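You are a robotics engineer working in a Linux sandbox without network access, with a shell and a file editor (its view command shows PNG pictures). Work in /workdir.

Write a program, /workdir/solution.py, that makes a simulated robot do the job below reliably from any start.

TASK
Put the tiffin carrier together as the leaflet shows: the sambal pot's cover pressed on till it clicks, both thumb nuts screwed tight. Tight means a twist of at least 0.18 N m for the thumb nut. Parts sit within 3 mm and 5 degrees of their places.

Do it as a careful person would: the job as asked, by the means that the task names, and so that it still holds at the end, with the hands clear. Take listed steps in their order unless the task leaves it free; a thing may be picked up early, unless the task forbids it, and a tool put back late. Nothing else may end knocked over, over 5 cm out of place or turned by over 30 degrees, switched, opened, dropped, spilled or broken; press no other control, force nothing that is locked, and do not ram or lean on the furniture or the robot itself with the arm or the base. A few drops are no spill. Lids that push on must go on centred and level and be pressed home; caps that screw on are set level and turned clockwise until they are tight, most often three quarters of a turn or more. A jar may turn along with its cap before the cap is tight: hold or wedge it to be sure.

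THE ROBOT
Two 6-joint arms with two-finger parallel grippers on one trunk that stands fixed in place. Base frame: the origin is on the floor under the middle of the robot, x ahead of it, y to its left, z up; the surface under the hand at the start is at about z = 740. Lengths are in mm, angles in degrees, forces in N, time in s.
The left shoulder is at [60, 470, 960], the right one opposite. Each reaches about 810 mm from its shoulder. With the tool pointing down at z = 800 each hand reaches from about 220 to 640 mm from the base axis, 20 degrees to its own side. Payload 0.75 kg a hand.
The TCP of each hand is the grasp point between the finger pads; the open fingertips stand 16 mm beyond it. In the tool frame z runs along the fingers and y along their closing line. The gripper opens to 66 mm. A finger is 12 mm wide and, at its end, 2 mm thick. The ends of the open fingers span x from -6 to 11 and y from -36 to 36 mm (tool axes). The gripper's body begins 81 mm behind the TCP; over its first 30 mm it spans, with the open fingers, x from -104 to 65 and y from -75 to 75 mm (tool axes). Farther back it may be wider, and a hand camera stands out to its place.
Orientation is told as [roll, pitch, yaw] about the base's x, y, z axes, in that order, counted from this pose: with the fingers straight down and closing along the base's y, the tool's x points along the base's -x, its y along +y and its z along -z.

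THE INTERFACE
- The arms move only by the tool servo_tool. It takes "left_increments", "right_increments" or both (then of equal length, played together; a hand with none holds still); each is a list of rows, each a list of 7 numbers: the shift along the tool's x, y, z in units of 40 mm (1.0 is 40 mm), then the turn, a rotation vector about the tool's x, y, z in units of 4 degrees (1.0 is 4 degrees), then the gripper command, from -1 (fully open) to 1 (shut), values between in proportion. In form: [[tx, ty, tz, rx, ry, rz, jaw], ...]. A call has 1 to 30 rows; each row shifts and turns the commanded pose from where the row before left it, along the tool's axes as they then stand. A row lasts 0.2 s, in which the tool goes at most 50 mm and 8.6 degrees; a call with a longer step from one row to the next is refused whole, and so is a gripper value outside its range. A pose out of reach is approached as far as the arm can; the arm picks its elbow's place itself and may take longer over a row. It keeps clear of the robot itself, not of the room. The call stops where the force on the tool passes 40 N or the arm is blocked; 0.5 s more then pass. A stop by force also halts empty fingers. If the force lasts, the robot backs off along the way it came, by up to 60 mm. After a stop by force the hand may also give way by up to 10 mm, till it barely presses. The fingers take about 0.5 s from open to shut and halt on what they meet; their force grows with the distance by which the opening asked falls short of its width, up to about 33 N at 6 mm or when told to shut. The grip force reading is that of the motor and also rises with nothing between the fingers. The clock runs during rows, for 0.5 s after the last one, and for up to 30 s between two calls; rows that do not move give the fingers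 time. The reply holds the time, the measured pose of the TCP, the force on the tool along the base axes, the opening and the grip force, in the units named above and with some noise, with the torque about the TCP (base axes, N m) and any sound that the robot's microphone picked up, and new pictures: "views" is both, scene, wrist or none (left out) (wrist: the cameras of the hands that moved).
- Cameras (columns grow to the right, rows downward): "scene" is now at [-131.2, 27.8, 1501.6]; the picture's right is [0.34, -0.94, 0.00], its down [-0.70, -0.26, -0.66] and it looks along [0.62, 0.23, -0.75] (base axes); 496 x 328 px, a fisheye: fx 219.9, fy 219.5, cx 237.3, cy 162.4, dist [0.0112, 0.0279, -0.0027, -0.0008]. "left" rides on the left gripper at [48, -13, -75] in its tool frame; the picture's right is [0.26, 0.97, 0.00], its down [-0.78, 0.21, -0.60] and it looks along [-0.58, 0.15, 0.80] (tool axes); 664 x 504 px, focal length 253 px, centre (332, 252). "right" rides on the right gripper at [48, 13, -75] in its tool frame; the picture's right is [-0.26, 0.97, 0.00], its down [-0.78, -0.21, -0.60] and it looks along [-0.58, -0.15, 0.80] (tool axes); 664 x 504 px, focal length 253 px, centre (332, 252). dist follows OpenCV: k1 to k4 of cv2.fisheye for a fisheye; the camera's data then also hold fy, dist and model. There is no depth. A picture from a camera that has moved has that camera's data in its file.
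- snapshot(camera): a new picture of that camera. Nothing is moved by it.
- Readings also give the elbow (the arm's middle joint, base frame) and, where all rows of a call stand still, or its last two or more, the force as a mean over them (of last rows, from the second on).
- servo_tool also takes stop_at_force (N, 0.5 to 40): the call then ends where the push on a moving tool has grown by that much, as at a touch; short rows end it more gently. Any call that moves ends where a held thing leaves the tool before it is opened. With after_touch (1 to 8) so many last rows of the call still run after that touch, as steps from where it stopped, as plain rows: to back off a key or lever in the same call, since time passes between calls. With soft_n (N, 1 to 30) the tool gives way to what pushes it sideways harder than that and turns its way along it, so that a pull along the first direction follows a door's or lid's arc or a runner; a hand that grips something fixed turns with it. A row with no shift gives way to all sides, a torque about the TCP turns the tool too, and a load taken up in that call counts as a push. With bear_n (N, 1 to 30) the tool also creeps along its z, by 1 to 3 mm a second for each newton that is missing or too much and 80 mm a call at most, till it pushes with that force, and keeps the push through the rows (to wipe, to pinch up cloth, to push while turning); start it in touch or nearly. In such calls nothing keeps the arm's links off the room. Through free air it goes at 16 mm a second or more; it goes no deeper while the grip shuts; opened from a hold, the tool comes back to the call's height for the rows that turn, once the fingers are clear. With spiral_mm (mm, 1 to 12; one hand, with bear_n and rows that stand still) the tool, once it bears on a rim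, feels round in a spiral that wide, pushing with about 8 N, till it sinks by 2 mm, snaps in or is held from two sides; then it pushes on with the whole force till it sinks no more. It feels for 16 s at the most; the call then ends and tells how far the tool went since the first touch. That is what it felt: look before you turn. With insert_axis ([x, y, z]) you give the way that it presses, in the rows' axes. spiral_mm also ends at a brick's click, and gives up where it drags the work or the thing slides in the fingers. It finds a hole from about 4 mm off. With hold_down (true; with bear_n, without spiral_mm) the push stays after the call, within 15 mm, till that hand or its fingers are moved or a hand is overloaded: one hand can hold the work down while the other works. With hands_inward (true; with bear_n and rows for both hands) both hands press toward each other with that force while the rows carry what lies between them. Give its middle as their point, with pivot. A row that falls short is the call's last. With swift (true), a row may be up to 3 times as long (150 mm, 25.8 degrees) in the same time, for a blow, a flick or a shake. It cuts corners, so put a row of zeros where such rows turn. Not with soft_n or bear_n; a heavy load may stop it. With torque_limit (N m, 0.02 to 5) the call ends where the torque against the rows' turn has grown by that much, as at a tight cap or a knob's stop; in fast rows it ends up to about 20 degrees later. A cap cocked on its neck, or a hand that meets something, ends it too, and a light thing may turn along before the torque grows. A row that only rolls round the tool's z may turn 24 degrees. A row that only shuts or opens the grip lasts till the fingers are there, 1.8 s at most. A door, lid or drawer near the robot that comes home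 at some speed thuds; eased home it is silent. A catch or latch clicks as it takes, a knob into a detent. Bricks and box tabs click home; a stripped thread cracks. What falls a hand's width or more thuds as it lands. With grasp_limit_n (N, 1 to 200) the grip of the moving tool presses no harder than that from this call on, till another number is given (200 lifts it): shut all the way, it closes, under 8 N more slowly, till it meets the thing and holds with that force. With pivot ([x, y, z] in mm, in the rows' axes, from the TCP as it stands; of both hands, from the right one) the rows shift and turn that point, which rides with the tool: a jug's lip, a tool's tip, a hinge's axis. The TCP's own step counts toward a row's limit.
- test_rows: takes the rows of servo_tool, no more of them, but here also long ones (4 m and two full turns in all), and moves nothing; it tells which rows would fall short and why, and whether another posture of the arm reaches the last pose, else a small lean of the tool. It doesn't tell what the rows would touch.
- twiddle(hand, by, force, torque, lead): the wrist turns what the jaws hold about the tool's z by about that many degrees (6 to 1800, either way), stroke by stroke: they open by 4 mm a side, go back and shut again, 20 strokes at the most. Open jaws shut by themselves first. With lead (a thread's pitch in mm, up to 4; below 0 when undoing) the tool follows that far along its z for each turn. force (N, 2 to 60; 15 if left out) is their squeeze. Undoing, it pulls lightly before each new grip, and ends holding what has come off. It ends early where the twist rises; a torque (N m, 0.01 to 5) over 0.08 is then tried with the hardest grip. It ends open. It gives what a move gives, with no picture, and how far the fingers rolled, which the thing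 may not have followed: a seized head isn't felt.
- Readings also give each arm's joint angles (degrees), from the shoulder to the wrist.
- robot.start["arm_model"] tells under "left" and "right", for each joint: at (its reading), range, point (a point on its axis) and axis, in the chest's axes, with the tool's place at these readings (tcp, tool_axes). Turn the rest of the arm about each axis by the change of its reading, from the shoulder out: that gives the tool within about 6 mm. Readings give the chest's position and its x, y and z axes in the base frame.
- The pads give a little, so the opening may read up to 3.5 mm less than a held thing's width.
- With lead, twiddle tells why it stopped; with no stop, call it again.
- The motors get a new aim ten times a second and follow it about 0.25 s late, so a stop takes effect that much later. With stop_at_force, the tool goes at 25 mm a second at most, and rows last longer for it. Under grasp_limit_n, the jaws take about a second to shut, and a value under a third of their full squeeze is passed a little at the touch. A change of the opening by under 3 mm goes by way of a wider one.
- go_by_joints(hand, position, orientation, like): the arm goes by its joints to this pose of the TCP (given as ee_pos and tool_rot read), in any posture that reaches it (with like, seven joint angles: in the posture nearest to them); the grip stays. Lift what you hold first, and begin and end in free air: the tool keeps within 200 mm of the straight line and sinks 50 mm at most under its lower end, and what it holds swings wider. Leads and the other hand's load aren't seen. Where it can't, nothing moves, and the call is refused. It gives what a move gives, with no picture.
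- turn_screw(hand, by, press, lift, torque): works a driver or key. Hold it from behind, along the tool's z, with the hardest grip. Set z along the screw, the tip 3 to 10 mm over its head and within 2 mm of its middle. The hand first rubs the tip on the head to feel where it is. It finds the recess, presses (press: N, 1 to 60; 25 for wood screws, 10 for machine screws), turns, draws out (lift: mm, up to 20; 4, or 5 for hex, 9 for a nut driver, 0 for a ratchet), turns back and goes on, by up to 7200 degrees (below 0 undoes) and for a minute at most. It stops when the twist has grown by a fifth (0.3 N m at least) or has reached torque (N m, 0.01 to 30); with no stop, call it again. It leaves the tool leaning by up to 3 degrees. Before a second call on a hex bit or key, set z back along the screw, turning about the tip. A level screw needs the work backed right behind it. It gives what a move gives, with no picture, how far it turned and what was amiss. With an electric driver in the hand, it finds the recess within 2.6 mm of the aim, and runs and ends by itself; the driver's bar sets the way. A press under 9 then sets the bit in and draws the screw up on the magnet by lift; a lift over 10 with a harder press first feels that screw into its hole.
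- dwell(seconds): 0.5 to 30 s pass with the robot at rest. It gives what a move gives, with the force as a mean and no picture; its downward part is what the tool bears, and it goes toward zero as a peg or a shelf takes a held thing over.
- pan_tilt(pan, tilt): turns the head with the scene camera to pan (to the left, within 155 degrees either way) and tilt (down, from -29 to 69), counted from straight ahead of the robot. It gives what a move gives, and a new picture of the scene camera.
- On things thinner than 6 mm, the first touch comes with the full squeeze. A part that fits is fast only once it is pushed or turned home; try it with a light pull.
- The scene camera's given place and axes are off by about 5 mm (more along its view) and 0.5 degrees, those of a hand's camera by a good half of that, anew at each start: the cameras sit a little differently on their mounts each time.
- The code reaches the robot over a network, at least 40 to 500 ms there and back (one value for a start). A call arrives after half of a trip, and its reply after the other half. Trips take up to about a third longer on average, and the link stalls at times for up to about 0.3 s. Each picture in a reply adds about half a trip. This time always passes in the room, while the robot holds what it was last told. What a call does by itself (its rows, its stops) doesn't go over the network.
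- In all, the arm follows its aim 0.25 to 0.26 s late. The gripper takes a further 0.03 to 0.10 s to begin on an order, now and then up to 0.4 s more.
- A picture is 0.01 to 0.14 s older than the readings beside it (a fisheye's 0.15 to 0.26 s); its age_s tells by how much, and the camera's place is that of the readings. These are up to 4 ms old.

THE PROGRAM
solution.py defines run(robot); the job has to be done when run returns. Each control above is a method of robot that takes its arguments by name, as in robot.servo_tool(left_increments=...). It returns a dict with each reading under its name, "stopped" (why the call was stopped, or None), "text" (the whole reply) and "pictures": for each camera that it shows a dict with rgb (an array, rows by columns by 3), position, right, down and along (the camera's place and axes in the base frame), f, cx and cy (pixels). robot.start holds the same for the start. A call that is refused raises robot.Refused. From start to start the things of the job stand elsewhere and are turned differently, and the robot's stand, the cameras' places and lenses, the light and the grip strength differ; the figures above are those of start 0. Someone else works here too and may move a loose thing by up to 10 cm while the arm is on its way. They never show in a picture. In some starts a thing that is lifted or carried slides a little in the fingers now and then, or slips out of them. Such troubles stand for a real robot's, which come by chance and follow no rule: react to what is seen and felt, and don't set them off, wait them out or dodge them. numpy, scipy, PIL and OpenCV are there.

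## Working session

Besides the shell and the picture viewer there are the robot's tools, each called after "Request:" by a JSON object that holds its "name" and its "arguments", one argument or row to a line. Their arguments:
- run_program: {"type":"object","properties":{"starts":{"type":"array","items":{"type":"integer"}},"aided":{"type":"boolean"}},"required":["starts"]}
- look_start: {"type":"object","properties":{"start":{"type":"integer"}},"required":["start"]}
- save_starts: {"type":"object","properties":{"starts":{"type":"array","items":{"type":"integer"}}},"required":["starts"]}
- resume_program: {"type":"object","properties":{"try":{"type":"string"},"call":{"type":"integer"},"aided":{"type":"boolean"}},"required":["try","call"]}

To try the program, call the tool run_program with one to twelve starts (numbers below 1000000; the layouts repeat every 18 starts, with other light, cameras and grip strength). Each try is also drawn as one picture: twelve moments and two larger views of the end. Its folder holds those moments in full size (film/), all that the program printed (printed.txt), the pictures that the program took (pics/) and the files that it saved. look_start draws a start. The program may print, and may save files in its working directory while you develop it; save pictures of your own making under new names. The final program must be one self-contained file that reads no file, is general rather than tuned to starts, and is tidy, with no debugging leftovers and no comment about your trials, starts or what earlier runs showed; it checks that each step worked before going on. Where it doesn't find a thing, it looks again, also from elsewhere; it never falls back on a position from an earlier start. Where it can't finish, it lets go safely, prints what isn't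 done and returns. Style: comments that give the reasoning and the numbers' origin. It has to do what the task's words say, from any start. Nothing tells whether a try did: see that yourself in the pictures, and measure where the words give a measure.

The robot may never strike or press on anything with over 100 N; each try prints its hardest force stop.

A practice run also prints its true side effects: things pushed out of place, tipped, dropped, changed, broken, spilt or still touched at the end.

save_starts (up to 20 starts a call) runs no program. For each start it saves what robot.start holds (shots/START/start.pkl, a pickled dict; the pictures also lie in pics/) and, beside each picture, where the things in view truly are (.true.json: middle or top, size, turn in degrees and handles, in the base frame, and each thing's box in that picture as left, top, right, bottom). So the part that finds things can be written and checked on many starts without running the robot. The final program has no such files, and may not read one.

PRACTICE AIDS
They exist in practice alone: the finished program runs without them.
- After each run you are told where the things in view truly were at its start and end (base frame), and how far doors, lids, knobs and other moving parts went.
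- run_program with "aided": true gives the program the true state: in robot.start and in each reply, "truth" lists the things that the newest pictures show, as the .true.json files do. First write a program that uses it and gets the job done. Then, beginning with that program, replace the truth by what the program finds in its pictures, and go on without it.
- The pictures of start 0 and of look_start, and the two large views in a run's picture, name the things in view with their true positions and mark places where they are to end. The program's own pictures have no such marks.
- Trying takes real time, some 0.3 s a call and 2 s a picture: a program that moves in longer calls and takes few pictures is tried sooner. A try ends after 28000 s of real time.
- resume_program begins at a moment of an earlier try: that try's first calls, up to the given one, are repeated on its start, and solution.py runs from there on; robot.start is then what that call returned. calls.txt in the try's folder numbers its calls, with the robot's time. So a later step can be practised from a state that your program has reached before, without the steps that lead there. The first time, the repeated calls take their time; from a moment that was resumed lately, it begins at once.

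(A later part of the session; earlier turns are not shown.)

Request:
{"name": "run_program", "arguments": {
  "starts": [36,37,38,39,40,41,42,43,44,45,46,47],
  "aided": true
}}

```text
start 36: the program ran to its end; ended at 2872 s after 1270 calls; force stops 0; side effects: tiffin nut2 on the floor; picture: runs/028_start36/film.png
truly, at the start (base frame, mm): tiffin frame middle [485.0, -21.0, 824.0], turned -161.0 degrees; green tiffin tier middle [394.0, 317.0, 770.0], turned 161.0 degrees; yellow tiffin tier middle [583.0, 332.0, 770.0], turned 177.0 degrees; pink tiffin tier middle [445.0, -245.0, 769.0], turned 180.0 degrees; tier divider middle [423.0, 204.0, 762.0], turned -88.0 degrees; sambal pot middle [555.0, 179.0, 759.0], turned 168.0 degrees; tiffin lid middle [445.0, -405.0, 757.0], turned 180.0 degrees; tiffin handle middle [637.0, -333.0, 769.0], turned 34.0 degrees; sambal pot cover middle [628.0, -93.0, 746.0], turned 173.0 degrees; thumb nut middle [328.0, 175.0, 748.0], turned 121.0 degrees; thumb nut middle [313.0, -237.0, 748.0], turned -114.0 degrees; black lid tray middle [500.0, -330.0, 745.0], turned -90.0 degrees; black tier tray middle [490.0, 286.0, 747.0], turned -88.0 degrees
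truly, at the end (base frame, mm): tiffin frame middle [485.0, -21.0, 824.0], turned -161.0 degrees; green tiffin tier middle [394.0, 317.0, 770.0], turned 161.0 degrees; yellow tiffin tier middle [583.0, 332.0, 770.0], turned 177.0 degrees; pink tiffin tier middle [445.0, -245.0, 769.0], turned 180.0 degrees; tier divider middle [423.0, 204.0, 762.0], turned -88.0 degrees; sambal pot middle [554.0, 178.0, 759.0], turned 167.0 degrees; tiffin lid middle [445.0, -405.0, 757.0], turned 180.0 degrees; tiffin handle middle [637.0, -333.0, 769.0], turned 34.0 degrees; sambal pot cover middle [624.0, -94.0, 746.0], turned 170.0 degrees; thumb nut middle [272.0, 129.0, 748.0], turned -9.0 degrees; black lid tray middle [500.0, -330.0, 745.0], turned -90.0 degrees; black tier tray middle [490.0, 286.0, 747.0], turned -88.0 degrees
Done with finding the things.
Trouble with nut test: made on purpose
Trouble with nut test: the thumb nut is not found
Trouble with nut test: the thumb nut is not found
Trouble with nut test: the thumb nut is not found
Trouble with nut test: the thumb nut is not found
Trouble with nut test: the thumb nut is not found
Trouble with nut test: the thumb nut is not found
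Done with nut test.

start 37: the program crashed; ended at 316 s after 167 calls; force stops 1, the hardest at 40 N; side effects: tiffin nut1 is still touched; picture: runs/028_start37/film.png
truly, at the start (base frame, mm): tiffin frame middle [489.0, -38.0, 824.0], turned 142.0 degrees; green tiffin tier middle [390.0, 331.0, 769.0], turned 83.0 degrees; yellow tiffin tier middle [532.0, 315.0, 769.0], turned -89.0 degrees; pink tiffin tier middle [395.0, -245.0, 769.0], turned -180.0 degrees; tier divider middle [391.0, 173.0, 762.0], turned -89.0 degrees; sambal pot middle [307.0, 37.0, 755.0], turned -161.0 degrees; tiffin lid middle [362.0, -401.0, 757.0], turned -173.0 degrees; tiffin handle middle [616.0, -328.0, 769.0], turned 34.0 degrees; sambal pot cover middle [315.0, -112.0, 746.0], turned 137.0 degrees; thumb nut middle [624.0, 302.0, 748.0], turned -134.0 degrees; thumb nut middle [277.0, -218.0, 748.0], turned 0.0 degrees; black lid tray middle [450.0, -330.0, 745.0], turned -90.0 degrees; black tier tray middle [460.0, 254.0, 747.0], turned -89.0 degrees; tiffin leaflet middle [730.0, -40.0, 873.0], turned -90.0 degrees
truly, at the end (base frame, mm): tiffin frame middle [489.0, -38.0, 824.0], turned 142.0 degrees; green tiffin tier middle [389.0, 331.0, 769.0], turned 83.0 degrees; yellow tiffin tier middle [532.0, 315.0, 769.0], turned -89.0 degrees; pink tiffin tier middle [395.0, -245.0, 769.0], turned -180.0 degrees; tier divider middle [390.0, 173.0, 762.0], turned -89.0 degrees; sambal pot middle [307.0, 37.0, 755.0], turned -161.0 degrees; tiffin lid middle [362.0, -401.0, 757.0], turned -173.0 degrees; tiffin handle middle [616.0, -328.0, 769.0], turned 34.0 degrees; sambal pot cover middle [303.0, -115.0, 746.0], turned 138.0 degrees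; thumb nut middle [311.0, 482.0, 784.0], turned -92.0 degrees; thumb nut middle [277.0, -218.0, 748.0], turned 0.0 degrees; black tier tray middle [459.0, 254.0, 747.0], turned -89.0 degrees; black lid tray middle [450.0, -330.0, 745.0], turned -90.0 degrees
 left arm cannot bring the thumb nut to its place
Trouble with nut test: the left arm cannot bring the thumb nut to its place
Trouble with nut test: the left arm cannot bring the thumb nut to its place
Trouble with nut test: the left arm cannot bring the thumb nut to its place
Trouble with nut test: the left arm cannot bring the thumb nut to its place
Traceback (most recent call last):
  File "solution.py", line 2817, in run
    with contextlib.suppress(Over): _run(Spy(robot))
                                    ~~~~^^^^^^^^^^^^
  File "solution.py", line 2657, in run
    while steps and attempt(room, *steps[0]):
                    ~~~~~~~^^^^^^^^^^^^^^^^^
  File "solution.py", line 2813, in attempt
    withdraw(room)
    ~~~~~~~~^^^^^^
  File "solution.py", line 2577, in withdraw
    put_away(room, arm)
    ~~~~~~~~^^^^^^^^^^^
  File "solution.py", line 2539, in put_away
    lower(arm, place)
    ~~~~~^^^^^^^^^^^^
  File "solution.py", line 1881, in lower
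    arm.steer(shift(z=max(height - 15, -3 - 2.5 * stalls)) @ tool, point, pace=6, touching=True)
    ~~~~~~~~~^^^^^^^^^^^^^^^^^^^^^^^^^^^^^^^^^^^^^^^^^^^^^^^^^^^^^^^^^^^^^^^^^^^^^^^^^^^^^^^^^^^
  File "solution.py", line 301, in steer
    self.follow(list(way + change * (np.arange(len(way))[:, None] + 1) / len(way)), pace, touching)
    ~~~~~~~~~~~^^^^^^^^^^^^^^^^^^^^^^^^^^^^^^^^^^^^^^^^^^^^^^^^^^^^^^^^^^^^^^^^^^^^^^^^^^^^^^^^^^^^
  File "solution.py", line 268, in follow
    self.play(commands, rest=1)
    ~~~~~~~~~^^^^^^^^^^^^^^^^^^
  File "solution.py", line 2750, in _p
    _play(self,*a,**k); r=self.reply; T=self.tcp_at(self.reading); F=np.array(r[self.side+'_wrist_force']); M=np.array(r[self.side+'_ft_torque'])+np.cross(T[:3,3]/1000,F)
    ~~~~~^^^^^^^^^^^^^
  File "solution.py", line 232, in play
    self.send([(step, self.opening) for step in steps + [np.zeros(6)] * rest])
    ~~~~~~~~~^^^^^^^^^^^^^^^^^^^^^^^^^^^^^^^^^^^^^^^^^^^^^^^^^^^^^^^^^^^^^^^^^
  File "solution.py", line 222, in send
    raise Trouble(f"the {self.side} arm was stopped: {reply['stopped'] or 'it fell short'}")
<run_path>.Trouble: the left arm was stopped: stopped in row 1 (left hand): the force on the tool passed its limit at 40 N (the readings are from after the stop); the commanded pose is now the measured one

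start 38: the program ran to its end; ended at 326 s after 167 calls; force stops 0; side effects: none; picture: runs/028_start38/film.png
truly, at the start (base frame, mm): tiffin frame middle [496.0, 44.0, 824.0], turned -92.0 degrees; green tiffin tier middle [390.0, 407.0, 769.0], turned -90.0 degrees; yellow tiffin tier middle [555.0, 369.0, 769.0], turned 167.0 degrees; pink tiffin tier middle [332.0, 46.0, 765.0], turned 120.0 degrees; tier divider middle [394.0, 267.0, 762.0], turned -90.0 degrees; sambal pot middle [341.0, 218.0, 759.0], turned 177.0 degrees; tiffin lid middle [439.0, -351.0, 757.0], turned -179.0 degrees; tiffin handle middle [682.0, -347.0, 766.0], turned -86.0 degrees; sambal pot cover middle [608.0, -338.0, 750.0], turned -127.0 degrees; thumb nut middle [624.0, -38.0, 748.0], turned -26.0 degrees; thumb nut middle [362.0, -207.0, 752.0], turned 92.0 degrees; black tier tray middle [464.0, 348.0, 747.0], turned -90.0 degrees; black lid tray middle [493.0, -275.0, 745.0], turned -89.0 degrees
truly, at the end (base frame, mm): tiffin frame middle [496.0, 44.0, 824.0], turned -92.0 degrees; green tiffin tier middle [390.0, 407.0, 769.0], turned -90.0 degrees; yellow tiffin tier middle [555.0, 369.0, 769.0], turned 167.0 degrees; pink tiffin tier middle [332.0, 46.0, 765.0], turned 120.0 degrees; tier divider middle [394.0, 267.0, 762.0], turned -90.0 degrees; sambal pot middle [341.0, 219.0, 759.0], turned 177.0 degrees; tiffin lid middle [439.0, -351.0, 757.0], turned -179.0 degrees; tiffin handle middle [682.0, -347.0, 766.0], turned -86.0 degrees; sambal pot cover middle [609.0, -338.0, 750.0], turned -127.0 degrees; thumb nut middle [471.0, -210.0, 752.0], turned -79.0 degrees; black tier tray middle [464.0, 348.0, 747.0], turned -90.0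 degrees; black lid tray middle [493.0, -275.0, 745.0], turned -89.0 degrees
Done with finding the things.
Trouble with nut test: the right arm cannot bring the thumb nut to its place
Trouble with nut test: the right arm cannot bring the thumb nut to its place
Trouble with nut test: the right arm cannot bring the thumb nut to its place
Trouble with nut test: the right arm cannot bring the thumb nut to its place
Trouble with nut test: the right arm cannot bring the thumb nut to its place
Trouble with nut test: the right arm cannot bring the thumb nut to its place
Trouble with nut test: the right arm cannot bring the thumb nut to its place
Trouble with nut test: the right arm cannot bring the thumb nut to its place

start 39: the program ran to its end; ended at 785 s after 371 calls; force stops 0; side effects: none; picture: runs/028_start39/film.png
truly, at the start (base frame, mm): tiffin frame middle [458.0, -64.0, 824.0], turned -90.0 degrees; green tiffin tier middle [341.0, 323.0, 769.0], turned -92.0 degrees; yellow tiffin tier middle [504.0, 349.0, 769.0], turned 93.0 degrees; pink tiffin tier middle [376.0, -267.0, 769.0], turned 179.0 degrees; tier divider middle [338.0, 183.0, 762.0], turned -92.0 degrees; sambal pot middle [582.0, -9.0, 755.0], turned -112.0 degrees; tiffin lid middle [389.0, -427.0, 757.0], turned 156.0 degrees; tiffin handle middle [705.0, -366.0, 766.0], turned 87.0 degrees; sambal pot cover middle [339.0, -76.0, 746.0], turned -94.0 degrees; thumb nut middle [355.0, 8.0, 748.0], turned 28.0 degrees; thumb nut middle [588.0, -151.0, 748.0], turned -134.0 degrees; black lid tray middle [430.0, -354.0, 745.0], turned -91.0 degrees; black tier tray middle [412.0, 260.0, 747.0], turned -92.0 degrees
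truly, at the end (base frame, mm): tiffin frame middle [458.0, -64.0, 824.0], turned -90.0 degrees; green tiffin tier middle [341.0, 323.0, 769.0], turned -92.0 degrees; yellow tiffin tier middle [504.0, 349.0, 769.0], turned 93.0 degrees; pink tiffin tier middle [376.0, -267.0, 769.0], turned 179.0 degrees; tier divider middle [338.0, 183.0, 762.0], turned -92.0 degrees; sambal pot middle [516.0, -13.0, 762.0], turned -148.0 degrees; tiffin lid middle [389.0, -427.0, 757.0], turned 156.0 degrees; tiffin handle middle [705.0, -366.0, 766.0], turned 87.0 degrees; sambal pot cover middle [346.0, -80.0, 746.0], turned -94.0 degrees; thumb nut middle [399.0, 190.0, 752.0], turned -163.0 degrees; thumb nut middle [569.0, -183.0, 748.0], turned 115.0 degrees; black lid tray middle [430.0, -354.0, 745.0], turned -91.0 degrees; black tier tray middle [412.0, 260.0, 747.0], turned -92.0 degrees
Done with finding the things.
Trouble with nut test: made on purpose
Done with nut test.

start 40: the program crashed; ended at 462 s after 230 calls; force stops 0; side effects: none; picture: runs/028_start40/film.png
truly, at the start (base frame, mm): tiffin frame middle [431.0, -37.0, 824.0], turned -75.0 degrees; green tiffin tier middle [364.0, 316.0, 769.0], turned -82.0 degrees; yellow tiffin tier middle [507.0, 316.0, 769.0], turned 100.0 degrees; pink tiffin tier middle [403.0, -237.0, 769.0], turned 178.0 degrees; tier divider middle [386.0, 178.0, 762.0], turned -82.0 degrees; sambal pot middle [485.0, 166.0, 759.0], turned 35.0 degrees; tiffin lid middle [438.0, -415.0, 757.0], turned 70.0 degrees; tiffin handle middle [604.0, -440.0, 769.0], turned 137.0 degrees; sambal pot cover middle [581.0, -197.0, 750.0], turned 160.0 degrees; thumb nut middle [329.0, 130.0, 752.0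], turned 94.0 degrees; thumb nut middle [323.0, -106.0, 748.0], turned 155.0 degrees; black lid tray middle [456.0, -324.0, 745.0], turned -92.0 degrees; tiffin leaflet middle [731.0, -53.0, 873.0], turned -91.0 degrees; black tier tray middle [445.0, 267.0, 747.0], turned -82.0 degrees
truly, at the end (base frame, mm): tiffin frame middle [447.0, -41.0, 824.0], turned -56.0 degrees; green tiffin tier middle [364.0, 316.0, 769.0], turned -82.0 degrees; yellow tiffin tier middle [507.0, 316.0, 769.0], turned 100.0 degrees; pink tiffin tier middle [439.0, -221.0, 769.0], turned -174.0 degrees; tier divider middle [386.0, 178.0, 762.0], turned -82.0 degrees; sambal pot middle [485.0, 166.0, 759.0], turned 35.0 degrees; tiffin lid middle [440.0, -413.0, 757.0], turned 70.0 degrees; tiffin handle middle [605.0, -439.0, 769.0], turned 136.0 degrees; sambal pot cover middle [584.0, -195.0, 750.0], turned 159.0 degrees; thumb nut middle [323.0, -106.0, 748.0], turned 155.0 degrees; black lid tray middle [458.0, -322.0, 745.0], turned -92.0 degrees; black tier tray middle [445.0, 267.0, 747.0], turned -82.0 degrees
Trouble with finding the things: the right arm was stopped: stopped in row 30 (right hand): the arm was blocke
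Done with finding the things.
Traceback (most recent call last):
  File "solution.py", line 2817, in run
    with contextlib.suppress(Over): _run(Spy(robot))
                                    ~~~~^^^^^^^^^^^^
  File "solution.py", line 2657, in run
    while steps and attempt(room, *steps[0]):
                    ~~~~~~~^^^^^^^^^^^^^^^^^
  File "solution.py", line 2799, in attempt
    n=int(abs(room.arms[0].robot.start['right_ee_pos'][0])*10)+FORCE; rng=np.random.default_rng(n); nuts=named(room,'thumb nut'); room.site=choose_site(room,named(room,'frame')[0])[0]
                                                                                                                                            ~~~~~~~~~~~^^^^^^^^^^^^^^^^^^^^^^^^^^^^^
  File "solution.py", line 2168, in choose_site
    raise Trouble("there is no room to build the carrier within reach")
<run_path>.Trouble: there is no room to build the carrier within reach

start 41: the program ran to its end; ended at 626 s after 297 calls; force stops 0; side effects: none; picture: runs/028_start41/film.png
truly, at the start (base frame, mm): tiffin frame middle [453.0, 126.0, 824.0], turned -86.0 degrees; green tiffin tier middle [361.0, 455.0, 769.0], turned -82.0 degrees; yellow tiffin tier middle [522.0, 450.0, 769.0], turned -79.0 degrees; pink tiffin tier middle [365.0, -79.0, 769.0], turned -176.0 degrees; tier divider middle [384.0, 317.0, 762.0], turned -82.0 degrees; sambal pot middle [379.0, 271.0, 759.0], turned -30.0 degrees; tiffin lid middle [375.0, -238.0, 757.0], turned -176.0 degrees; tiffin handle middle [713.0, -199.0, 766.0], turned -59.0 degrees; sambal pot cover middle [514.0, -94.0, 750.0], turned -174.0 degrees; thumb nut middle [347.0, 127.0, 748.0], turned 131.0 degrees; thumb nut middle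 [471.0, -36.0, 752.0], turned 123.0 degrees; black lid tray middle [425.0, -160.0, 745.0], turned -86.0 degrees; black tier tray middle [442.0, 407.0, 747.0], turned -82.0 degrees
truly, at the end (base frame, mm): tiffin frame middle [453.0, 126.0, 824.0], turned -86.0 degrees; green tiffin tier middle [361.0, 455.0, 769.0], turned -82.0 degrees; yellow tiffin tier middle [522.0, 450.0, 769.0], turned -79.0 degrees; pink tiffin tier middle [367.0, -79.0, 769.0], turned -176.0 degrees; tier divider middle [385.0, 317.0, 762.0], turned -82.0 degrees; sambal pot middle [361.0, 252.0, 766.0], turned 12.0 degrees; tiffin lid middle [378.0, -239.0, 757.0], turned -176.0 degrees; tiffin handle middle [713.0, -199.0, 766.0], turned -59.0 degrees; sambal pot cover middle [517.0, -94.0, 750.0], turned -176.0 degrees; thumb nut middle [267.0, 97.0, 748.0], turned 98.0 degrees; thumb nut middle [518.0, -377.0, 748.0], turned 61.0 degrees; black tier tray middle [442.0, 407.0, 747.0], turned -82.0 degrees; black lid tray middle [428.0, -160.0, 745.0], turned -86.0 degrees
Done with finding the things.
Trouble with nut test: made on purpose
Done with nut test.

start 42: the program crashed; ended at 354 s after 207 calls; force stops 9, the hardest at 43 N; side effects: tiffin nut1 is still touched; picture: runs/028_start42/film.png
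truly, at the start (base frame, mm): tiffin frame middle [455.0, -40.0, 824.0], turned -90.0 degrees; green tiffin tier middle [367.0, 336.0, 769.0], turned 10.0 degrees; yellow tiffin tier middle [528.0, 304.0, 769.0], turned -94.0 degrees; pink tiffin tier middle [321.0, -50.0, 765.0], turned 90.0 degrees; tier divider middle [376.0, 173.0, 762.0], turned -94.0 degrees; sambal pot middle [558.0, 28.0, 755.0], turned 52.0 degrees; tiffin lid middle [349.0, -399.0, 757.0], turned 113.0 degrees; tiffin handle middle [582.0, -449.0, 769.0], turned -176.0 degrees; sambal pot cover middle [502.0, -273.0, 750.0], turned -20.0 degrees; thumb nut middle [310.0, 136.0, 752.0], turned -168.0 degrees; thumb nut middle [742.0, -287.0, 748.0], turned -134.0 degrees; black lid tray middle [440.0, -342.0, 745.0], turned -93.0 degrees; black tier tray middle [451.0, 249.0, 747.0], turned -94.0 degrees; tiffin leaflet middle [733.0, -6.0, 873.0], turned -89.0 degrees
truly, at the end (base frame, mm): tiffin frame middle [455.0, -40.0, 824.0], turned -90.0 degrees; yellow tiffin tier middle [528.0, 304.0, 769.0], turned -94.0 degrees; pink tiffin tier middle [321.0, -50.0, 765.0], turned 90.0 degrees; tiffin lid middle [349.0, -399.0, 757.0], turned 113.0 degrees; tiffin handle middle [582.0, -449.0, 769.0], turned -176.0 degrees; sambal pot cover middle [452.0, -255.0, 750.0], turned -22.0 degrees; thumb nut middle [434.0, -204.0, 914.0], turned -137.0 degrees; thumb nut middle [742.0, -287.0, 748.0], turned -134.0 degrees; black lid tray middle [440.0, -342.0, 745.0], turned -93.0 degrees; tiffin leaflet middle [733.0, -6.0, 873.0], turned -89.0 degrees
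Done with finding the things.
Trouble with nut test: the left arm was stopped: stopped in row 4 (left hand): the force on the tool passed it
Trouble with nut test: the left arm was stopped: stopped in row 5 (left hand): the force on the tool passed it
Trouble with nut test: the left arm was stopped: stopped in row 5 (left hand): the force on the tool passed it
Trouble with nut test: the left arm was stopped: stopped in row 4 (left hand): the force on the tool passed it
Trouble with nut test: the left arm was stopped: stopped in row 5 (left hand): the force on the tool passed it
Trouble with nut test: the left arm was stopped: stopped in row 5 (left hand): the force on the tool passed it
Trouble with nut test: the left arm was stopped: stopped in row 5 (left hand): the force on the tool passed it
Trouble with nut test: the left arm was stopped: stopped in row 5 (left hand): the force on the tool passed it
Traceback (most recent call last):
  File "solution.py", line 2817, in run
    with contextlib.suppress(Over): _run(Spy(robot))
                                    ~~~~^^^^^^^^^^^^
  File "solution.py", line 2657, in run
    while steps and attempt(room, *steps[0]):
                    ~~~~~~~^^^^^^^^^^^^^^^^^
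  File "solution.py", line 2813, in attempt
    withdraw(room)
    ~~~~~~~~^^^^^^
  File "solution.py", line 2577, in withdraw
    put_away(room, arm)
    ~~~~~~~~^^^^^^^^^^^
  File "solution.py", line 2535, in put_away
    carry(room, arm, shift(z=45) @ place)
    ~~~~~^^^^^^^^^^^^^^^^^^^^^^^^^^^^^^^^
  File "solution.py", line 1900, in carry
    raise Trouble(f"the {arm.side} arm cannot bring the {arm.held.name} to its place")
<run_path>.Trouble: the left arm cannot bring the thumb nut to its place

start 43: the program ran to its end; ended at 871 s after 364 calls; force stops 0; side effects: none; picture: runs/028_start43/film.png
truly, at the start (base frame, mm): tiffin frame middle [492.0, 24.0, 824.0], turned -95.0 degrees; green tiffin tier middle [436.0, 413.0, 769.0], turned -95.0 degrees; yellow tiffin tier middle [581.0, 399.0, 769.0], turned -95.0 degrees; pink tiffin tier middle [472.0, -211.0, 770.0], turned -176.0 degrees; tier divider middle [426.0, 273.0, 762.0], turned -95.0 degrees; sambal pot middle [620.0, 268.0, 759.0], turned 111.0 degrees; tiffin lid middle [398.0, -410.0, 757.0], turned -170.0 degrees; tiffin handle middle [570.0, -384.0, 770.0], turned 54.0 degrees; sambal pot cover middle [365.0, 12.0, 746.0], turned 94.0 degrees; thumb nut middle [370.0, 314.0, 752.0], turned 175.0 degrees; thumb nut middle [608.0, -99.0, 748.0], turned -27.0 degrees; black lid tray middle [488.0, -317.0, 745.0], turned -93.0 degrees; black tier tray middle [503.0, 346.0, 747.0], turned -95.0 degrees
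truly, at the end (base frame, mm): tiffin frame middle [492.0, 24.0, 824.0], turned -95.0 degrees; green tiffin tier middle [436.0, 413.0, 769.0], turned -95.0 degrees; yellow tiffin tier middle [581.0, 399.0, 769.0], turned -95.0 degrees; pink tiffin tier middle [472.0, -211.0, 770.0], turned -176.0 degrees; tier divider middle [426.0, 273.0, 762.0], turned -95.0 degrees; sambal pot middle [525.0, 249.0, 759.0], turned 167.0 degrees; tiffin lid middle [398.0, -410.0, 757.0], turned -170.0 degrees; tiffin handle middle [570.0, -384.0, 770.0], turned 54.0 degrees; sambal pot cover middle [404.0, 59.0, 746.0], turned 93.0 degrees; black lid tray middle [488.0, -317.0, 745.0], turned -93.0 degrees; black tier tray middle [503.0, 346.0, 747.0], turned -95.0 degrees
Done with finding the things.
Trouble with nut test: made on purpose
Done with nut test.

start 44: the program ran to its end; ended at 489 s after 223 calls; force stops 0; side effects: none; picture: runs/028_start44/film.png
truly, at the start (base frame, mm): tiffin frame middle [369.0, -22.0, 824.0], turned -142.0 degrees; green tiffin tier middle [339.0, 357.0, 769.0], turned -94.0 degrees; yellow tiffin tier middle [509.0, 383.0, 770.0], turned 23.0 degrees; pink tiffin tier middle [330.0, -237.0, 769.0], turned 144.0 degrees; tier divider middle [334.0, 217.0, 762.0], turned -94.0 degrees; sambal pot middle [432.0, 163.0, 759.0], turned -138.0 degrees; tiffin lid middle [386.0, -399.0, 757.0], turned -172.0 degrees; tiffin handle middle [611.0, -380.0, 769.0], turned 25.0 degrees; sambal pot cover middle [690.0, -283.0, 746.0], turned 81.0 degrees; thumb nut middle [520.0, 142.0, 752.0], turned -147.0 degrees; thumb nut middle [545.0, -310.0, 752.0], turned 66.0 degrees; black tier tray middle [409.0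, 292.0, 747.0], turned -94.0 degrees; black lid tray middle [430.0, -317.0, 745.0], turned -82.0 degrees; tiffin leaflet middle [729.0, 4.0, 873.0], turned -90.0 degrees
truly, at the end (base frame, mm): tiffin frame middle [369.0, -22.0, 824.0], turned -142.0 degrees; green tiffin tier middle [339.0, 357.0, 769.0], turned -94.0 degrees; yellow tiffin tier middle [509.0, 383.0, 770.0], turned 23.0 degrees; pink tiffin tier middle [334.0, -236.0, 769.0], turned 145.0 degrees; tier divider middle [334.0, 217.0, 762.0], turned -94.0 degrees; sambal pot middle [430.0, 165.0, 759.0], turned -138.0 degrees; tiffin lid middle [391.0, -399.0, 757.0], turned -171.0 degrees; tiffin handle middle [613.0, -379.0, 769.0], turned 26.0 degrees; sambal pot cover middle [692.0, -284.0, 746.0], turned 81.0 degrees; thumb nut middle [520.0, 142.0, 752.0], turned -147.0 degrees; thumb nut middle [474.0, -300.0, 752.0], turned -62.0 degrees; black tier tray middle [409.0, 292.0, 747.0], turned -94.0 degrees; black lid tray middle [434.0, -316.0, 745.0], turned -81.0 degrees
Done with finding the things.
Trouble with nut test: made on purpose
Done with nut test.

start 45: the program crashed; ended at 283 s after 147 calls; force stops 0; side effects: tiffin nut2 is still touched; picture: runs/028_start45/film.png
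truly, at the start (base frame, mm): tiffin frame middle [413.0, -19.0, 824.0], turned -94.0 degrees; green tiffin tier middle [308.0, 359.0, 769.0], turned -93.0 degrees; yellow tiffin tier middle [454.0, 352.0, 769.0], turned -93.0 degrees; pink tiffin tier middle [346.0, -218.0, 769.0], turned 137.0 degrees; tier divider middle [305.0, 219.0, 762.0], turned -93.0 degrees; sambal pot middle [471.0, 167.0, 759.0], turned 38.0 degrees; tiffin lid middle [332.0, -387.0, 757.0], turned -179.0 degrees; tiffin handle middle [561.0, -298.0, 769.0], turned 172.0 degrees; sambal pot cover middle [484.0, -367.0, 750.0], turned 4.0 degrees; thumb nut middle [300.0, -26.0, 748.0], turned -136.0 degrees; thumb nut middle [507.0, 62.0, 748.0], turned -11.0 degrees; black lid tray middle [386.0, -312.0, 745.0], turned -89.0 degrees; black tier tray middle [378.0, 296.0, 747.0], turned -93.0 degrees; tiffin leaflet middle [677.0, -14.0, 873.0], turned -86.0 degrees
truly, at the end (base frame, mm): tiffin frame middle [413.0, -19.0, 824.0], turned -94.0 degrees; green tiffin tier middle [308.0, 359.0, 769.0], turned -93.0 degrees; yellow tiffin tier middle [454.0, 352.0, 769.0], turned -93.0 degrees; pink tiffin tier middle [346.0, -218.0, 769.0], turned 137.0 degrees; tier divider middle [305.0, 219.0, 762.0], turned -93.0 degrees; sambal pot middle [471.0, 167.0, 759.0], turned 38.0 degrees; tiffin lid middle [332.0, -387.0, 757.0], turned -179.0 degrees; tiffin handle middle [561.0, -298.0, 769.0], turned 172.0 degrees; sambal pot cover middle [480.0, -367.0, 750.0], turned 2.0 degrees; thumb nut middle [300.0, -26.0, 748.0], turned -136.0 degrees; thumb nut middle [300.0, 401.0, 1059.0], turned 67.0 degrees; black lid tray middle [386.0, -312.0, 745.0], turned -89.0 degrees; black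 tier tray middle [378.0, 296.0, 747.0], turned -93.0 degrees
Done with finding the things.
Trouble with nut test: the left arm cannot bring the thumb nut to its place
Trouble with nut test: the left arm cannot bring the thumb nut to its place
Trouble with nut test: the left arm cannot bring the thumb nut to its place
Trouble with nut test: the left arm cannot bring the thumb nut to its place
Trouble with nut test: the left arm cannot bring the thumb nut to its place
Trouble with nut test: the left arm cannot bring the thumb nut to its place
Trouble with nut test: the left arm cannot bring the thumb nut to its place
Trouble with nut test: the left arm cannot bring the thumb nut to its place
Traceback (most recent call last):
  File "solution.py", line 2817, in run
    with contextlib.suppress(Over): _run(Spy(robot))
                                    ~~~~^^^^^^^^^^^^
  File "solution.py", line 2657, in run
    while steps and attempt(room, *steps[0]):
                    ~~~~~~~^^^^^^^^^^^^^^^^^
  File "solution.py", line 2813, in attempt
    withdraw(room)
    ~~~~~~~~^^^^^^
  File "solution.py", line 2577, in withdraw
    put_away(room, arm)
    ~~~~~~~~^^^^^^^^^^^
  File "solution.py", line 2535, in put_away
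    carry(room, arm, shift(z=45) @ place)
    ~~~~~^^^^^^^^^^^^^^^^^^^^^^^^^^^^^^^^
  File "solution.py", line 1900, in carry
    raise Trouble(f"the {arm.side} arm cannot bring the {arm.held.name} to its place")
<run_path>.Trouble: the left arm cannot bring the thumb nut to its place

start 46: the program ran to its end; ended at 2506 s after 1239 calls; force stops 0; side effects: tiffin nut1 on the floor; picture: runs/028_start46/film.png
truly, at the start (base frame, mm): tiffin frame middle [451.0, 9.0, 824.0], turned -87.0 degrees; green tiffin tier middle [343.0, 406.0, 769.0], turned 178.0 degrees; yellow tiffin tier middle [509.0, 401.0, 769.0], turned -86.0 degrees; pink tiffin tier middle [467.0, -179.0, 769.0], turned -87.0 degrees; tier divider middle [377.0, 251.0, 762.0], turned -86.0 degrees; sambal pot middle [298.0, 62.0, 755.0], turned 178.0 degrees; tiffin lid middle [395.0, -355.0, 757.0], turned 180.0 degrees; tiffin handle middle [601.0, -340.0, 769.0], turned 162.0 degrees; sambal pot cover middle [578.0, 60.0, 746.0], turned 131.0 degrees; thumb nut middle [272.0, -6.0, 748.0], turned 147.0 degrees; black lid tray middle [450.0, -280.0, 745.0], turned -90.0 degrees; black tier tray middle [441.0, 335.0, 747.0], turned -86.0 degrees
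truly, at the end (base frame, mm): tiffin frame middle [451.0, 9.0, 824.0], turned -87.0 degrees; green tiffin tier middle [343.0, 406.0, 769.0], turned 178.0 degrees; yellow tiffin tier middle [509.0, 401.0, 769.0], turned -86.0 degrees; pink tiffin tier middle [469.0, -178.0, 769.0], turned -87.0 degrees; tier divider middle [377.0, 251.0, 762.0], turned -86.0 degrees; sambal pot middle [257.0, 72.0, 755.0], turned 178.0 degrees; tiffin lid middle [397.0, -355.0, 757.0], turned -180.0 degrees; tiffin handle middle [602.0, -339.0, 769.0], turned 162.0 degrees; sambal pot cover middle [604.0, 14.0, 746.0], turned 13.0 degrees; thumb nut middle [514.0, -497.0, 748.0], turned -24.0 degrees; black tier tray middle [441.0, 335.0, 747.0], turned -86.0 degrees; black lid tray middle [452.0, -279.0, 745.0], turned -90.0 degrees
Done with finding the things.
Trouble with nut test: made on purpose
Trouble with nut test: the thumb nut is not found
Trouble with nut test: the thumb nut is not found
Trouble with nut test: the thumb nut is not found
Trouble with nut test: the thumb nut is not found
Trouble with nut test: the thumb nut is not found
Trouble with nut test: the thumb nut is not found
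Trouble with nut test: the thumb nut is not found

start 47: the program ran to its end; ended at 546 s after 281 calls; force stops 0; side effects: none; picture: runs/028_start47/film.png
truly, at the start (base frame, mm): tiffin frame middle [448.0, 24.0, 824.0], turned -166.0 degrees; green tiffin tier middle [360.0, 336.0, 769.0], turned -89.0 degrees; yellow tiffin tier middle [506.0, 339.0, 769.0], turned -89.0 degrees; pink tiffin tier middle [346.0, -225.0, 769.0], turned -8.0 degrees; tier divider middle [366.0, 196.0, 762.0], turned -89.0 degrees; sambal pot middle [720.0, 268.0, 755.0], turned -119.0 degrees; tiffin lid middle [419.0, -390.0, 757.0], turned 18.0 degrees; tiffin handle middle [542.0, -346.0, 770.0], turned -85.0 degrees; sambal pot cover middle [285.0, -16.0, 746.0], turned -64.0 degrees; thumb nut middle [407.0, 142.0, 752.0], turned 88.0 degrees; thumb nut middle [383.0, -98.0, 748.0], turned -177.0 degrees; black tier tray middle [434.0, 278.0, 747.0], turned -89.0 degrees; black lid tray middle [433.0, -295.0, 745.0], turned -85.0 degrees
truly, at the end (base frame, mm): tiffin frame middle [448.0, 24.0, 824.0], turned -166.0 degrees; green tiffin tier middle [360.0, 336.0, 769.0], turned -89.0 degrees; yellow tiffin tier middle [506.0, 339.0, 769.0], turned -89.0 degrees; pink tiffin tier middle [346.0, -225.0, 769.0], turned -8.0 degrees; tier divider middle [366.0, 196.0, 762.0], turned -89.0 degrees; sambal pot middle [716.0, 267.0, 755.0], turned -119.0 degrees; tiffin lid middle [419.0, -390.0, 757.0], turned 18.0 degrees; tiffin handle middle [542.0, -346.0, 770.0], turned -85.0 degrees; sambal pot cover middle [284.0, -23.0, 746.0], turned 55.0 degrees; thumb nut middle [332.0, -104.0, 748.0], turned 8.0 degrees; black lid tray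 middle [433.0, -295.0, 745.0], turned -85.0 degrees; black tier tray middle [435.0, 278.0, 747.0], turned -89.0 degrees
Done with finding the things.
Trouble with nut test: made on purpose
Done with nut test.
```

```bash
cd /workdir; cp /tmp/solution_v10a.py solution.py; grep -v "   look\|   place" runs/028_start40/log.txt | head -60 | cut -c1-260; grep -n "stopped" runs/028_start40/text.txt | cut -c1-900 | head -3
```

```text
search tiffin frame
search tiffin handle
search tier divider
search sambal pot
search sambal pot cover
search thumb nut
search thumb nut
REFINED 
  green tiffin tier true [364.0, 316.0, 769.0] yaw -82.0 tilt 0 | est [498.8 305.4 761.5] yaw 98.6 tilt 0.9 
  yellow tiffin tier true [507.0, 316.0, 769.0] yaw 100.0 tilt 0 | est [498.9 305.5 761.2] yaw 98.5 tilt 0.9 
  pink tiffin tier true [403.0, -237.0, 769.0] yaw 178.0 tilt 0 | est [356.9 308.6 763. ] yaw 96.8 tilt 0.9 
  tiffin lid true [438.0, -415.0, 757.0] yaw 70.0 tilt 0 | est [ 450.3 -508.   903.9] yaw 64.4 tilt 8.3 
  [ 0.09  1.06 -0.14 -4.01  0.67  1.16 -3.56  1.03 -0.87] 
  [-4.12 -9.71 -5.99 -8.83 14.06 -0.64  6.33 17.34 11.23]
SURVEY 212.5 
  green tiffin tier true [364.0, 316.0, 769.0] yaw -82.0 tilt 0 | est [499.1 306.4 762.3] yaw 98.7 tilt 0.9 
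  yellow tiffin tier true [507.0, 316.0, 769.0] yaw 100.0 tilt 0 | est [499.2 306.5 762. ] yaw 98.6 tilt 0.8 
  pink tiffin tier true [403.0, -237.0, 769.0] yaw 178.0 tilt 0 | est [357.2 309.2 763.6] yaw 96.9 tilt 0.8 
  tiffin lid true [438.0, -415.0, 757.0] yaw 70.0 tilt 0 | est [ 452.2 -509.1  907.5] yaw 64.0 tilt 9.5 
  tiffin frame LOST 
  tiffin handle LOST 
  tier divider true [386.0, 178.0, 762.0] yaw -82.0 tilt 0 | est [376.5 169.2 755.1] yaw 7.1 tilt 4.1 
  sambal pot true [485.0, 166.0, 759.0] yaw 35.0 tilt 0 | est [475.1 157.5 749.2] yaw 16.8 tilt 1.6 
  sambal pot cover LOST 
  thumb nut true [329.0, 130.0, 752.0] yaw 94.0 tilt 0 | est [318.9 123.5 744.6] yaw -2.2 tilt 2.1 
  thumb nut LOST 
  tray true [445.0, 267.0, 747.0] yaw -82.0 tilt 0 | est [430.  262.5 747. ] yaw 7.5 tilt 0.0 
  tray true [456.0, -324.0, 745.0] yaw -92.0 tilt 0 | est [442.5 -55.  747. ] yaw 3.0 tilt 0.0 
  leaflet true [731.0, -53.0, 873.0] yaw -91.0 tilt 0 | est [592.5 220.  873. ] yaw 7.5 tilt 0.0 
  rack | est [375.8 167.1 741.4] yaw 6.9 tilt 0.0
search tiffin frame
search tiffin handle
search sambal pot cover
search thumb nut
   brassy [325. 130.] 0.6034906438851787
   brassy [317.5 -90. ] 0.33443895041853205
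TEXT 110 ['the right wrist leant on something, up to 47 N', 'hardest press of base, trunk or arm so far: 44 N', 'stops so far: 1', 'stopped in row 30 (right hand): the arm was blocked (hand on something outside); the commanded pose is now the measured one']
TROUBLE finding the things 238.5 Traceback (most recent call last):
  File "solution.py", line 268, in follow
    self.play(commands, rest=1)
    ~~~~~~~~~^^^^^^^^^^^^^^^^^^
  File "solution.py", line 2750, in _p
    _play(self,*a,**k); r=self.reply; T=self.tcp_at(self.reading); F=np.array(r[self.side+'_wrist_force']); M=np.array(r[self.side+'_ft_torque'])+np.cross(T[:3,3]/1000,F)
    ~~~~~^^^^^^^^^^^^^
  File "solution.py", line 232, in play
    self.send([(step, self.opening) for step in steps + [np.zeros(6)] * rest])
    ~~~~~~~~~^^^^^^^^^^^^^^^^^^^^^^^^^^^^^^^^^^^^^^^^^^^^^^^^^^^^^^^^^^^^^^^^^
  File "solution.py", line 222, in send
    raise Trouble(f"the {self.side} arm was stopped: {reply['stopped'] or 'it fell short'}")
<run_path>.Trouble: the right arm was stopped: stopped in row 30 (right hand): the arm was blocked (hand on something outside); the commanded pose is now the measured one

PRINT Trouble with finding the things: the right arm was stopped: stopped in row 30 (right hand): the arm was blocked (hand on something outside); the commanded pose is now the measured one
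TEXT 111 ['the right wrist leant on something, up to 16 N', 'hardest press of base, trunk or arm so far: 44 N', 'stops so far: 1']
TEXT 112 ['the right wrist leant on something, up to 9 N', 'hardest press of base, trunk or arm so far: 44 N', 'stops so far: 1']
TEXT 113 ['the right wrist leant on something, up to 5 N', 'hardest press of base, trunk or arm so far: 44 N', 'stops so far: 1']
TEXT 114 ['hardest press of base, trunk or arm so far: 44 N', 'stops so far: 1']
TEXT 115 ['hardest press of base, trunk or arm so far: 44 N', 'stops so far: 1']
TEXT 116 ['hardest press of base, trunk or arm so far: 44 N', 'stops so far: 1']
TEXT 117 ['hardest press of base, trunk or arm so far: 44 N', 'stops so far: 1']
TEXT 118 ['hardest press of base, trunk or arm so far: 44 N', 'stops so far: 1']
110:110 servo_tool t: 238.5 | left_ee_pos: [313.3, 412.7, 1029.2] | left_tool_rot: [3.2, -3.7, 0.0] | left_wrist_force: [1.1, -1.4, 1.1] | left_ft_torque: [0.04, 0.07, -0.01] | left_grip_width: 66.1 | left_finger_force: 0.0 | left_joint angles: [15.9, -20.2, 0.0, 116.7, -4.2, 80.9, 16.5] | left_elbow: [13.9, 482.9, 1262.1] | right_ee_pos: [362.8, -122.6, 772.1] | right_tool_rot: [-8.7, -42.7, 132.9] | right_wrist_force: [-0.3, 3.2, 0.6] | right_ft_torque: [0.1, -0.6, -0.82] | right_grip_width: 66.1 | right_finger_force: 0.3 | right_joint angles: [31.6, 41.3, 0.0, 98.5, 56.4, 55.6, -137.7] | right_elbow: [267.0, -343.0, 1146.0] | right joints allow a turn about the tool's z of: [310.0, -30.0] | the right wrist leant on something, up to 47 N | chest position: [-0.2, 0.1, 959.9] | chest axes: [[1.0, 0.0001, 0.0001], [-0.0001, 1.0, 0.0], [-0.0001, 0.0, 1.0]] | head pan, tilt: [3.3, 51.1] | h
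```

View /workdir/runs/028_start40/film.png

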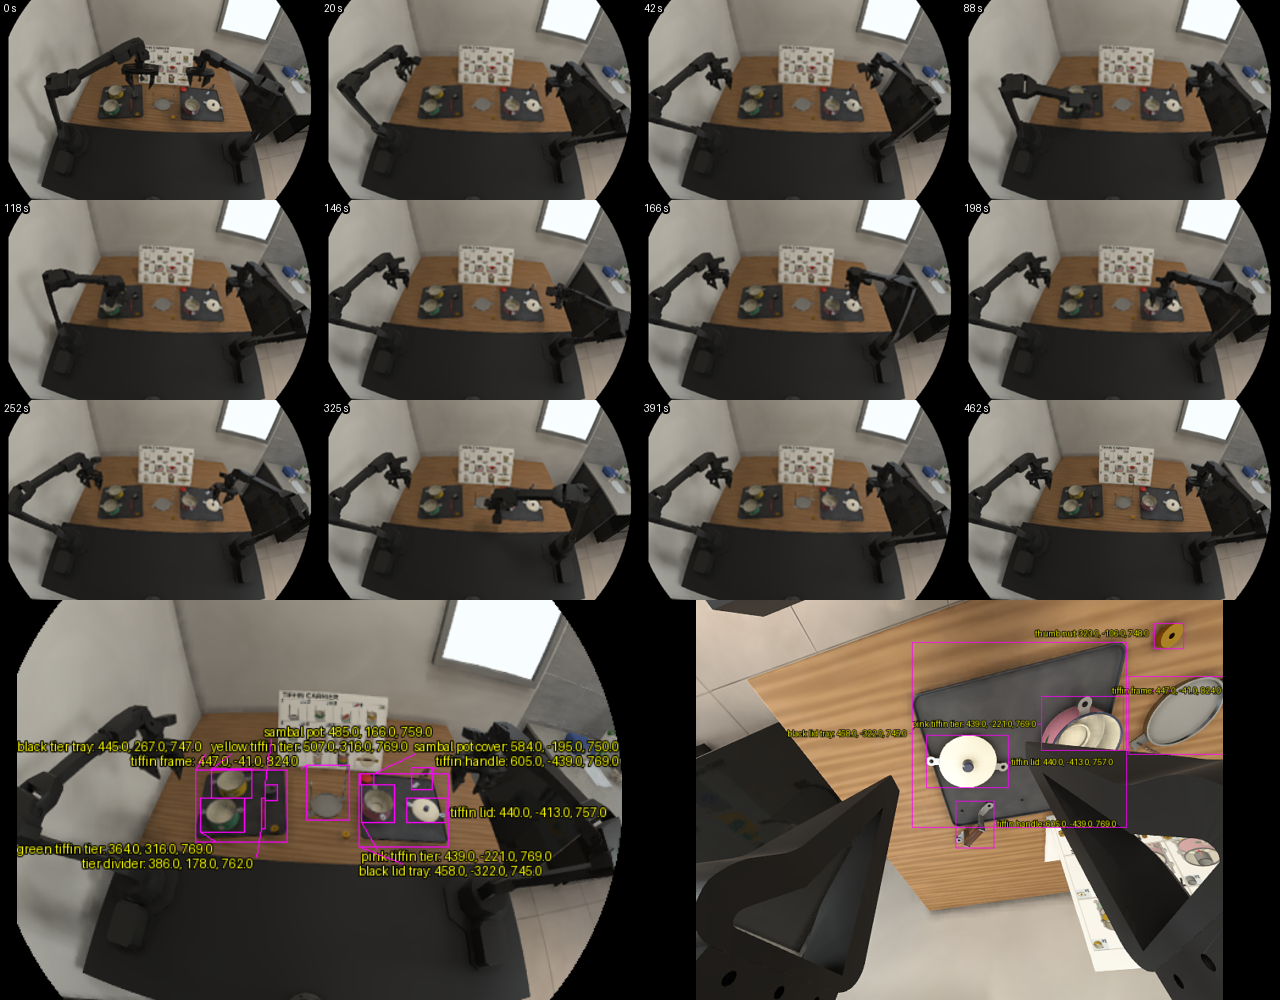

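```bash
cd /workdir && sed -n 1,50p runs/028_start40/log.txt | cut -c1-170; sed -n 232,302p src/40_vision.py; ls shots | tr '\n' ' '
```

```text
   look 7 right tiffin lid match 0.95 share 0.84 [-3.69 -0.28  0.13 -0.07 -0.07  0.08] sd 6.4
   look 9 right tiffin lid match 0.94 share 1.00 [-1.87 -2.06  1.34  0.25  0.52 -0.11] sd 7.4
   look 3 left tiffin lid match 0.39 share 1.00 [ -45.99 -116.08  147.78  -11.76    3.17    2.04] sd 66.3
   look 3 left tiffin lid match 0.38 share 1.00 [ -29.56 -123.24  150.81  -11.32    2.95    7.85] sd 66.3
   look 2 left tiffin lid match 0.56 share 0.11 [-49.   -58.1  115.12  -4.1    6.41   1.21] sd 74.9
   look 5 left tiffin lid match 0.43 share 0.19 [14.39 10.98 11.95 -0.64 -0.    2.62] sd 28.0
   look 5 left tiffin lid match 0.52 share 0.18 [45.1  28.46 38.97 -1.26  1.7   8.8 ] sd 28.0
   look 0 left green tiffin tier match 0.79 share 1.00 [-2.3  -9.66  2.14 -2.34 -0.22 -0.37] sd 4.0
   look 5 left green tiffin tier match 0.61 share 0.82 [ -3.81 -22.78  11.58  -1.8    1.58  -0.49] sd 4.0
   look 5 left green tiffin tier match 0.93 share 0.81 [-10.02 -20.65  19.32  -2.46   1.24  -0.28] sd 4.0
   look 3 left green tiffin tier match 0.86 share 0.40 [12.92 -6.49 -1.05 -0.33 -1.59  0.73] sd 6.5
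   look 2 left green tiffin tier match 0.49 share 0.88 [ 4.22 -2.29 -5.87  1.33  1.65 -0.16] sd 2.4
   look 2 left green tiffin tier match 0.74 share 0.88 [  2.8    0.36 -16.77   1.     0.05  -0.66] sd 2.4
   look 10 right green tiffin tier match 0.23 share 0.38 [-7.15  5.42  1.7   2.36 -0.42 -0.09] sd 22.9
   look 10 right green tiffin tier match 0.35 share 0.38 [-30.67   9.4   21.77   6.61  -2.97  -0.21] sd 22.9
   look 9 right green tiffin tier match 0.33 share 1.00 [ -60.81 -143.02  -33.53   -5.81    1.22   -9.85] sd 25.4
   look 9 right green tiffin tier match 0.30 share 1.00 [ -33.98 -135.57   10.52   -4.87    1.    -10.4 ] sd 25.4
   look 1 left yellow tiffin tier match 0.80 share 1.00 [ 5.01 -1.57 -2.52  0.27 -0.08  0.03] sd 2.1
   look 4 left yellow tiffin tier match 0.90 share 0.60 [-0.23 -4.63  5.26 -0.31 -0.5  -0.18] sd 1.7
   look 0 left yellow tiffin tier match 0.86 share 1.00 [ 0.29 -0.19 -0.47  0.05  0.29 -0.05] sd 1.1
   look 3 left yellow tiffin tier match 0.91 share 0.55 [ 0.42  0.31 -1.55  0.38 -0.43 -0.04] sd 1.0
   look 2 left yellow tiffin tier match 0.86 share 0.89 [-0.44  0.77 -3.42  0.47 -0.43  0.06] sd 1.0
   look 10 right yellow tiffin tier match 0.19 share 1.00 [-4.63  6.13  0.75  0.6  -0.53  0.15] sd 24.5
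   look 10 right yellow tiffin tier match 0.37 share 1.00 [ 18.68 -97.89  45.11  -8.49  -1.5   -5.07] sd 24.5
   look 9 right yellow tiffin tier match 0.27 share 1.00 [ -68.45 -118.     -8.62   -4.26    0.24   -8.72] sd 24.2
   look 9 right yellow tiffin tier match 0.35 share 1.00 [ -36.94 -114.7    83.22   -0.69   -6.02   -9.73] sd 24.2
   look 12 right yellow tiffin tier match 0.22 share 0.47 [-30.8   -8.2  -28.28   1.6    1.55  -1.04] sd 23.8
   look 12 right yellow tiffin tier match 0.22 share 1.00 [-75.53 -75.95 -72.03   3.51   4.22  -7.85] sd 23.8
   look 10 right pink tiffin tier match 0.35 share 1.00 [ -5.64 -12.25 -35.36   1.01   4.09  -4.44] sd 18.2
   look 10 right pink tiffin tier match 0.51 share 1.00 [-32.5   24.28 -52.64  -4.05  12.47   1.25] sd 18.2
   look 3 left pink tiffin tier match 0.29 share 0.99 [17.23 35.17  1.79 -0.91 -0.61 -4.  ] sd 24.4
   look 3 left pink tiffin tier match 0.66 share 0.47 [107.23  81.3  -10.73   1.41  -2.47   2.18] sd 24.4
   look 2 left pink tiffin tier match 0.11 share 0.21 [-1.73  1.98 -0.28 -0.02 -0.19 -0.11] sd 1.4
   look 2 left pink tiffin tier match 0.42 share 0.37 [-6.92  1.1  -2.49 -5.18  3.75 -0.49] sd 1.4
   look 4 left pink tiffin tier match 0.42 share 0.26 [-0.51  0.41 -0.73  0.44  0.36 -2.5 ] sd 2.9
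   look 4 left pink tiffin tier match 0.93 share 0.39 [-0.16  0.12 -0.96  0.56  0.   10.49] sd 2.9
   look 1 left pink tiffin tier match 0.65 share 0.38 [ 0.75  0.66  1.29 -0.06 -0.66 -0.29] sd 0.9
   look 5 left pink tiffin tier match 0.00 share 0.00  sd 1.1
   look 5 left pink tiffin tier match 0.00 share 0.00  sd 1.1
   look 0 left pink tiffin tier match 1.00 share 0.10 [ 0.55 -0.35  2.29  0.31  0.9   1.33] sd 1.1
   look 6 left pink tiffin tier match 0.89 share 0.51 [ 0.59 -0.34 -1.69  0.05 -1.79  3.71] sd 1.0
search tiffin frame
   place [415.  -27.5 742. ] mark 0.32 4
   place [522.5 325.  742. ] mark 0.20 4
   place [492.5 335.  742. ] mark 0.21 4
   place [332.5 320.  742. ] mark 0.22 4
   place [352.5 340.  742. ] mark 0.23 4
   place [662.5 117.5 742. ] mark 0.20 4
search tiffin handle
   place [600.  112.5 742. ] mark 0.34 4
# What is not known of an arm at the start: the task gives 2 to 6 degrees for the
# tool, made up by the joints' zeros, and some mm and 0.3 degrees for the camera.
CALIBRATION_DOUBT = np.r_[1.5, 1, 1, 3, 2, 3, spread((2.5, 2.5, 3.5), 0.3)]
SLIP_DOUBT = spread(0.3, 0.1)


class Adjustment:
    """One round of least squares over each arm's joint offsets and camera mount, each
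    picture's slip and each stay's pose.  It moves them all to what best explains the
    sightings, and then tells how sure they are."""

    def __init__(self, arms, pictures, stays):
        stays = [*stays, *[s.stay for picture in pictures for s in picture.sightings]]
        stays = list(dict.fromkeys(stays + [stay.base for stay in stays if stay.base]))
        self.slots, self.size = {}, 0
        for item in [*arms, *pictures, *stays]:
            self.slots[item] = self.size + np.arange(12 if item in arms else 6)
            self.size += len(self.slots[item])
        normal, pull = np.zeros((self.size, self.size)), np.zeros(self.size)

        def add(items, rows, misfit, weight):
            slot = self.slot(items)
            normal[np.ix_(slot, slot)] += rows.T @ weight @ rows
            pull[slot] -= rows.T @ weight @ misfit

        for arm in arms:
            away = np.r_[arm.offset, to_twist(inverse(arm.told_mount) @ arm.mount)]
            add([arm], np.eye(12), away, np.diag(CALIBRATION_DOUBT ** -2))
        for stay in stays:
            # A thing may lean on a rim or a peg, so a guess that is far off loses its weight.
            away = to_twist(inverse(stay.expected) @ stay.pose)
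            weight = np.linalg.inv(stay.doubt + np.diag(away ** 2) / 4)
            if stay.base:
                add([stay, stay.base], np.c_[np.eye(6), -adjoint(inverse(stay.guess))], away, weight)
            else:
                add([stay], np.eye(6), away, weight)
        for picture in pictures:
            add([picture], np.eye(6), picture.slip, np.diag(SLIP_DOUBT ** -2))
            for s, (local, slopes) in zip(picture.sightings, self.links(picture, [s.stay for s in picture.sightings])):
                misfit = s.weights @ to_twist(inverse(s.seen) @ local) - s.target
                # A sighting counts in full at first, and less if it then stays at odds with the rest.
                s.misfit = 0 if s.misfit is None else misfit @ misfit
                add([picture.arm, picture, s.stay], s.weights @ slopes, misfit, np.eye(6) / (1 + s.misfit / 25))
        self.factor = cho_factor(normal, check_finite=False)
        step = cho_solve(self.factor, pull, check_finite=False)
        for arm in arms:
            arm.offset = arm.offset + step[self.slots[arm]][:6]
            arm.mount = arm.mount @ from_twist(step[self.slots[arm]][6:])
        for picture in pictures:
            picture.slip = picture.slip + step[self.slots[picture]]
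        for stay in stays:
            stay.pose = stay.pose @ from_twist(step[self.slots[stay]])

    def slot(self, items):
        return np.concatenate([self.slots[item] for item in items])

    @staticmethod
    def links(picture, stays):
        """Each stay's pose in camera axes, and how that moves with the unknowns of arm, picture and stay."""
        arm, back = picture.arm, inverse(picture.camera)
        slopes = np.c_[adjoint(back) @ jacobian(arm.shoulder, picture.reading + arm.offset), np.eye(6), np.eye(6)]
        return [(back @ stay.pose, np.c_[-adjoint(inverse(back @ stay.pose)) @ slopes, np.eye(6)]) for stay in stays]

    def covariance(self, *items):
        slot = self.slot(items)
        return cho_solve(self.factor, 1.0 * (np.arange(self.size)[:, None] == slot), check_finite=False)[slot]

    def doubt(self, picture, stay):
        """How unsure a stay's pose is as this camera sees it."""
        _, slopes = self.links(picture, [stay])[0]
        return slopes @ self.covariance(picture.arm, picture, stay) @ slopes.T
0 1 10 11 12 13 14 15 16 17 2 3 4 5 6 7 75 8 81 9 
```

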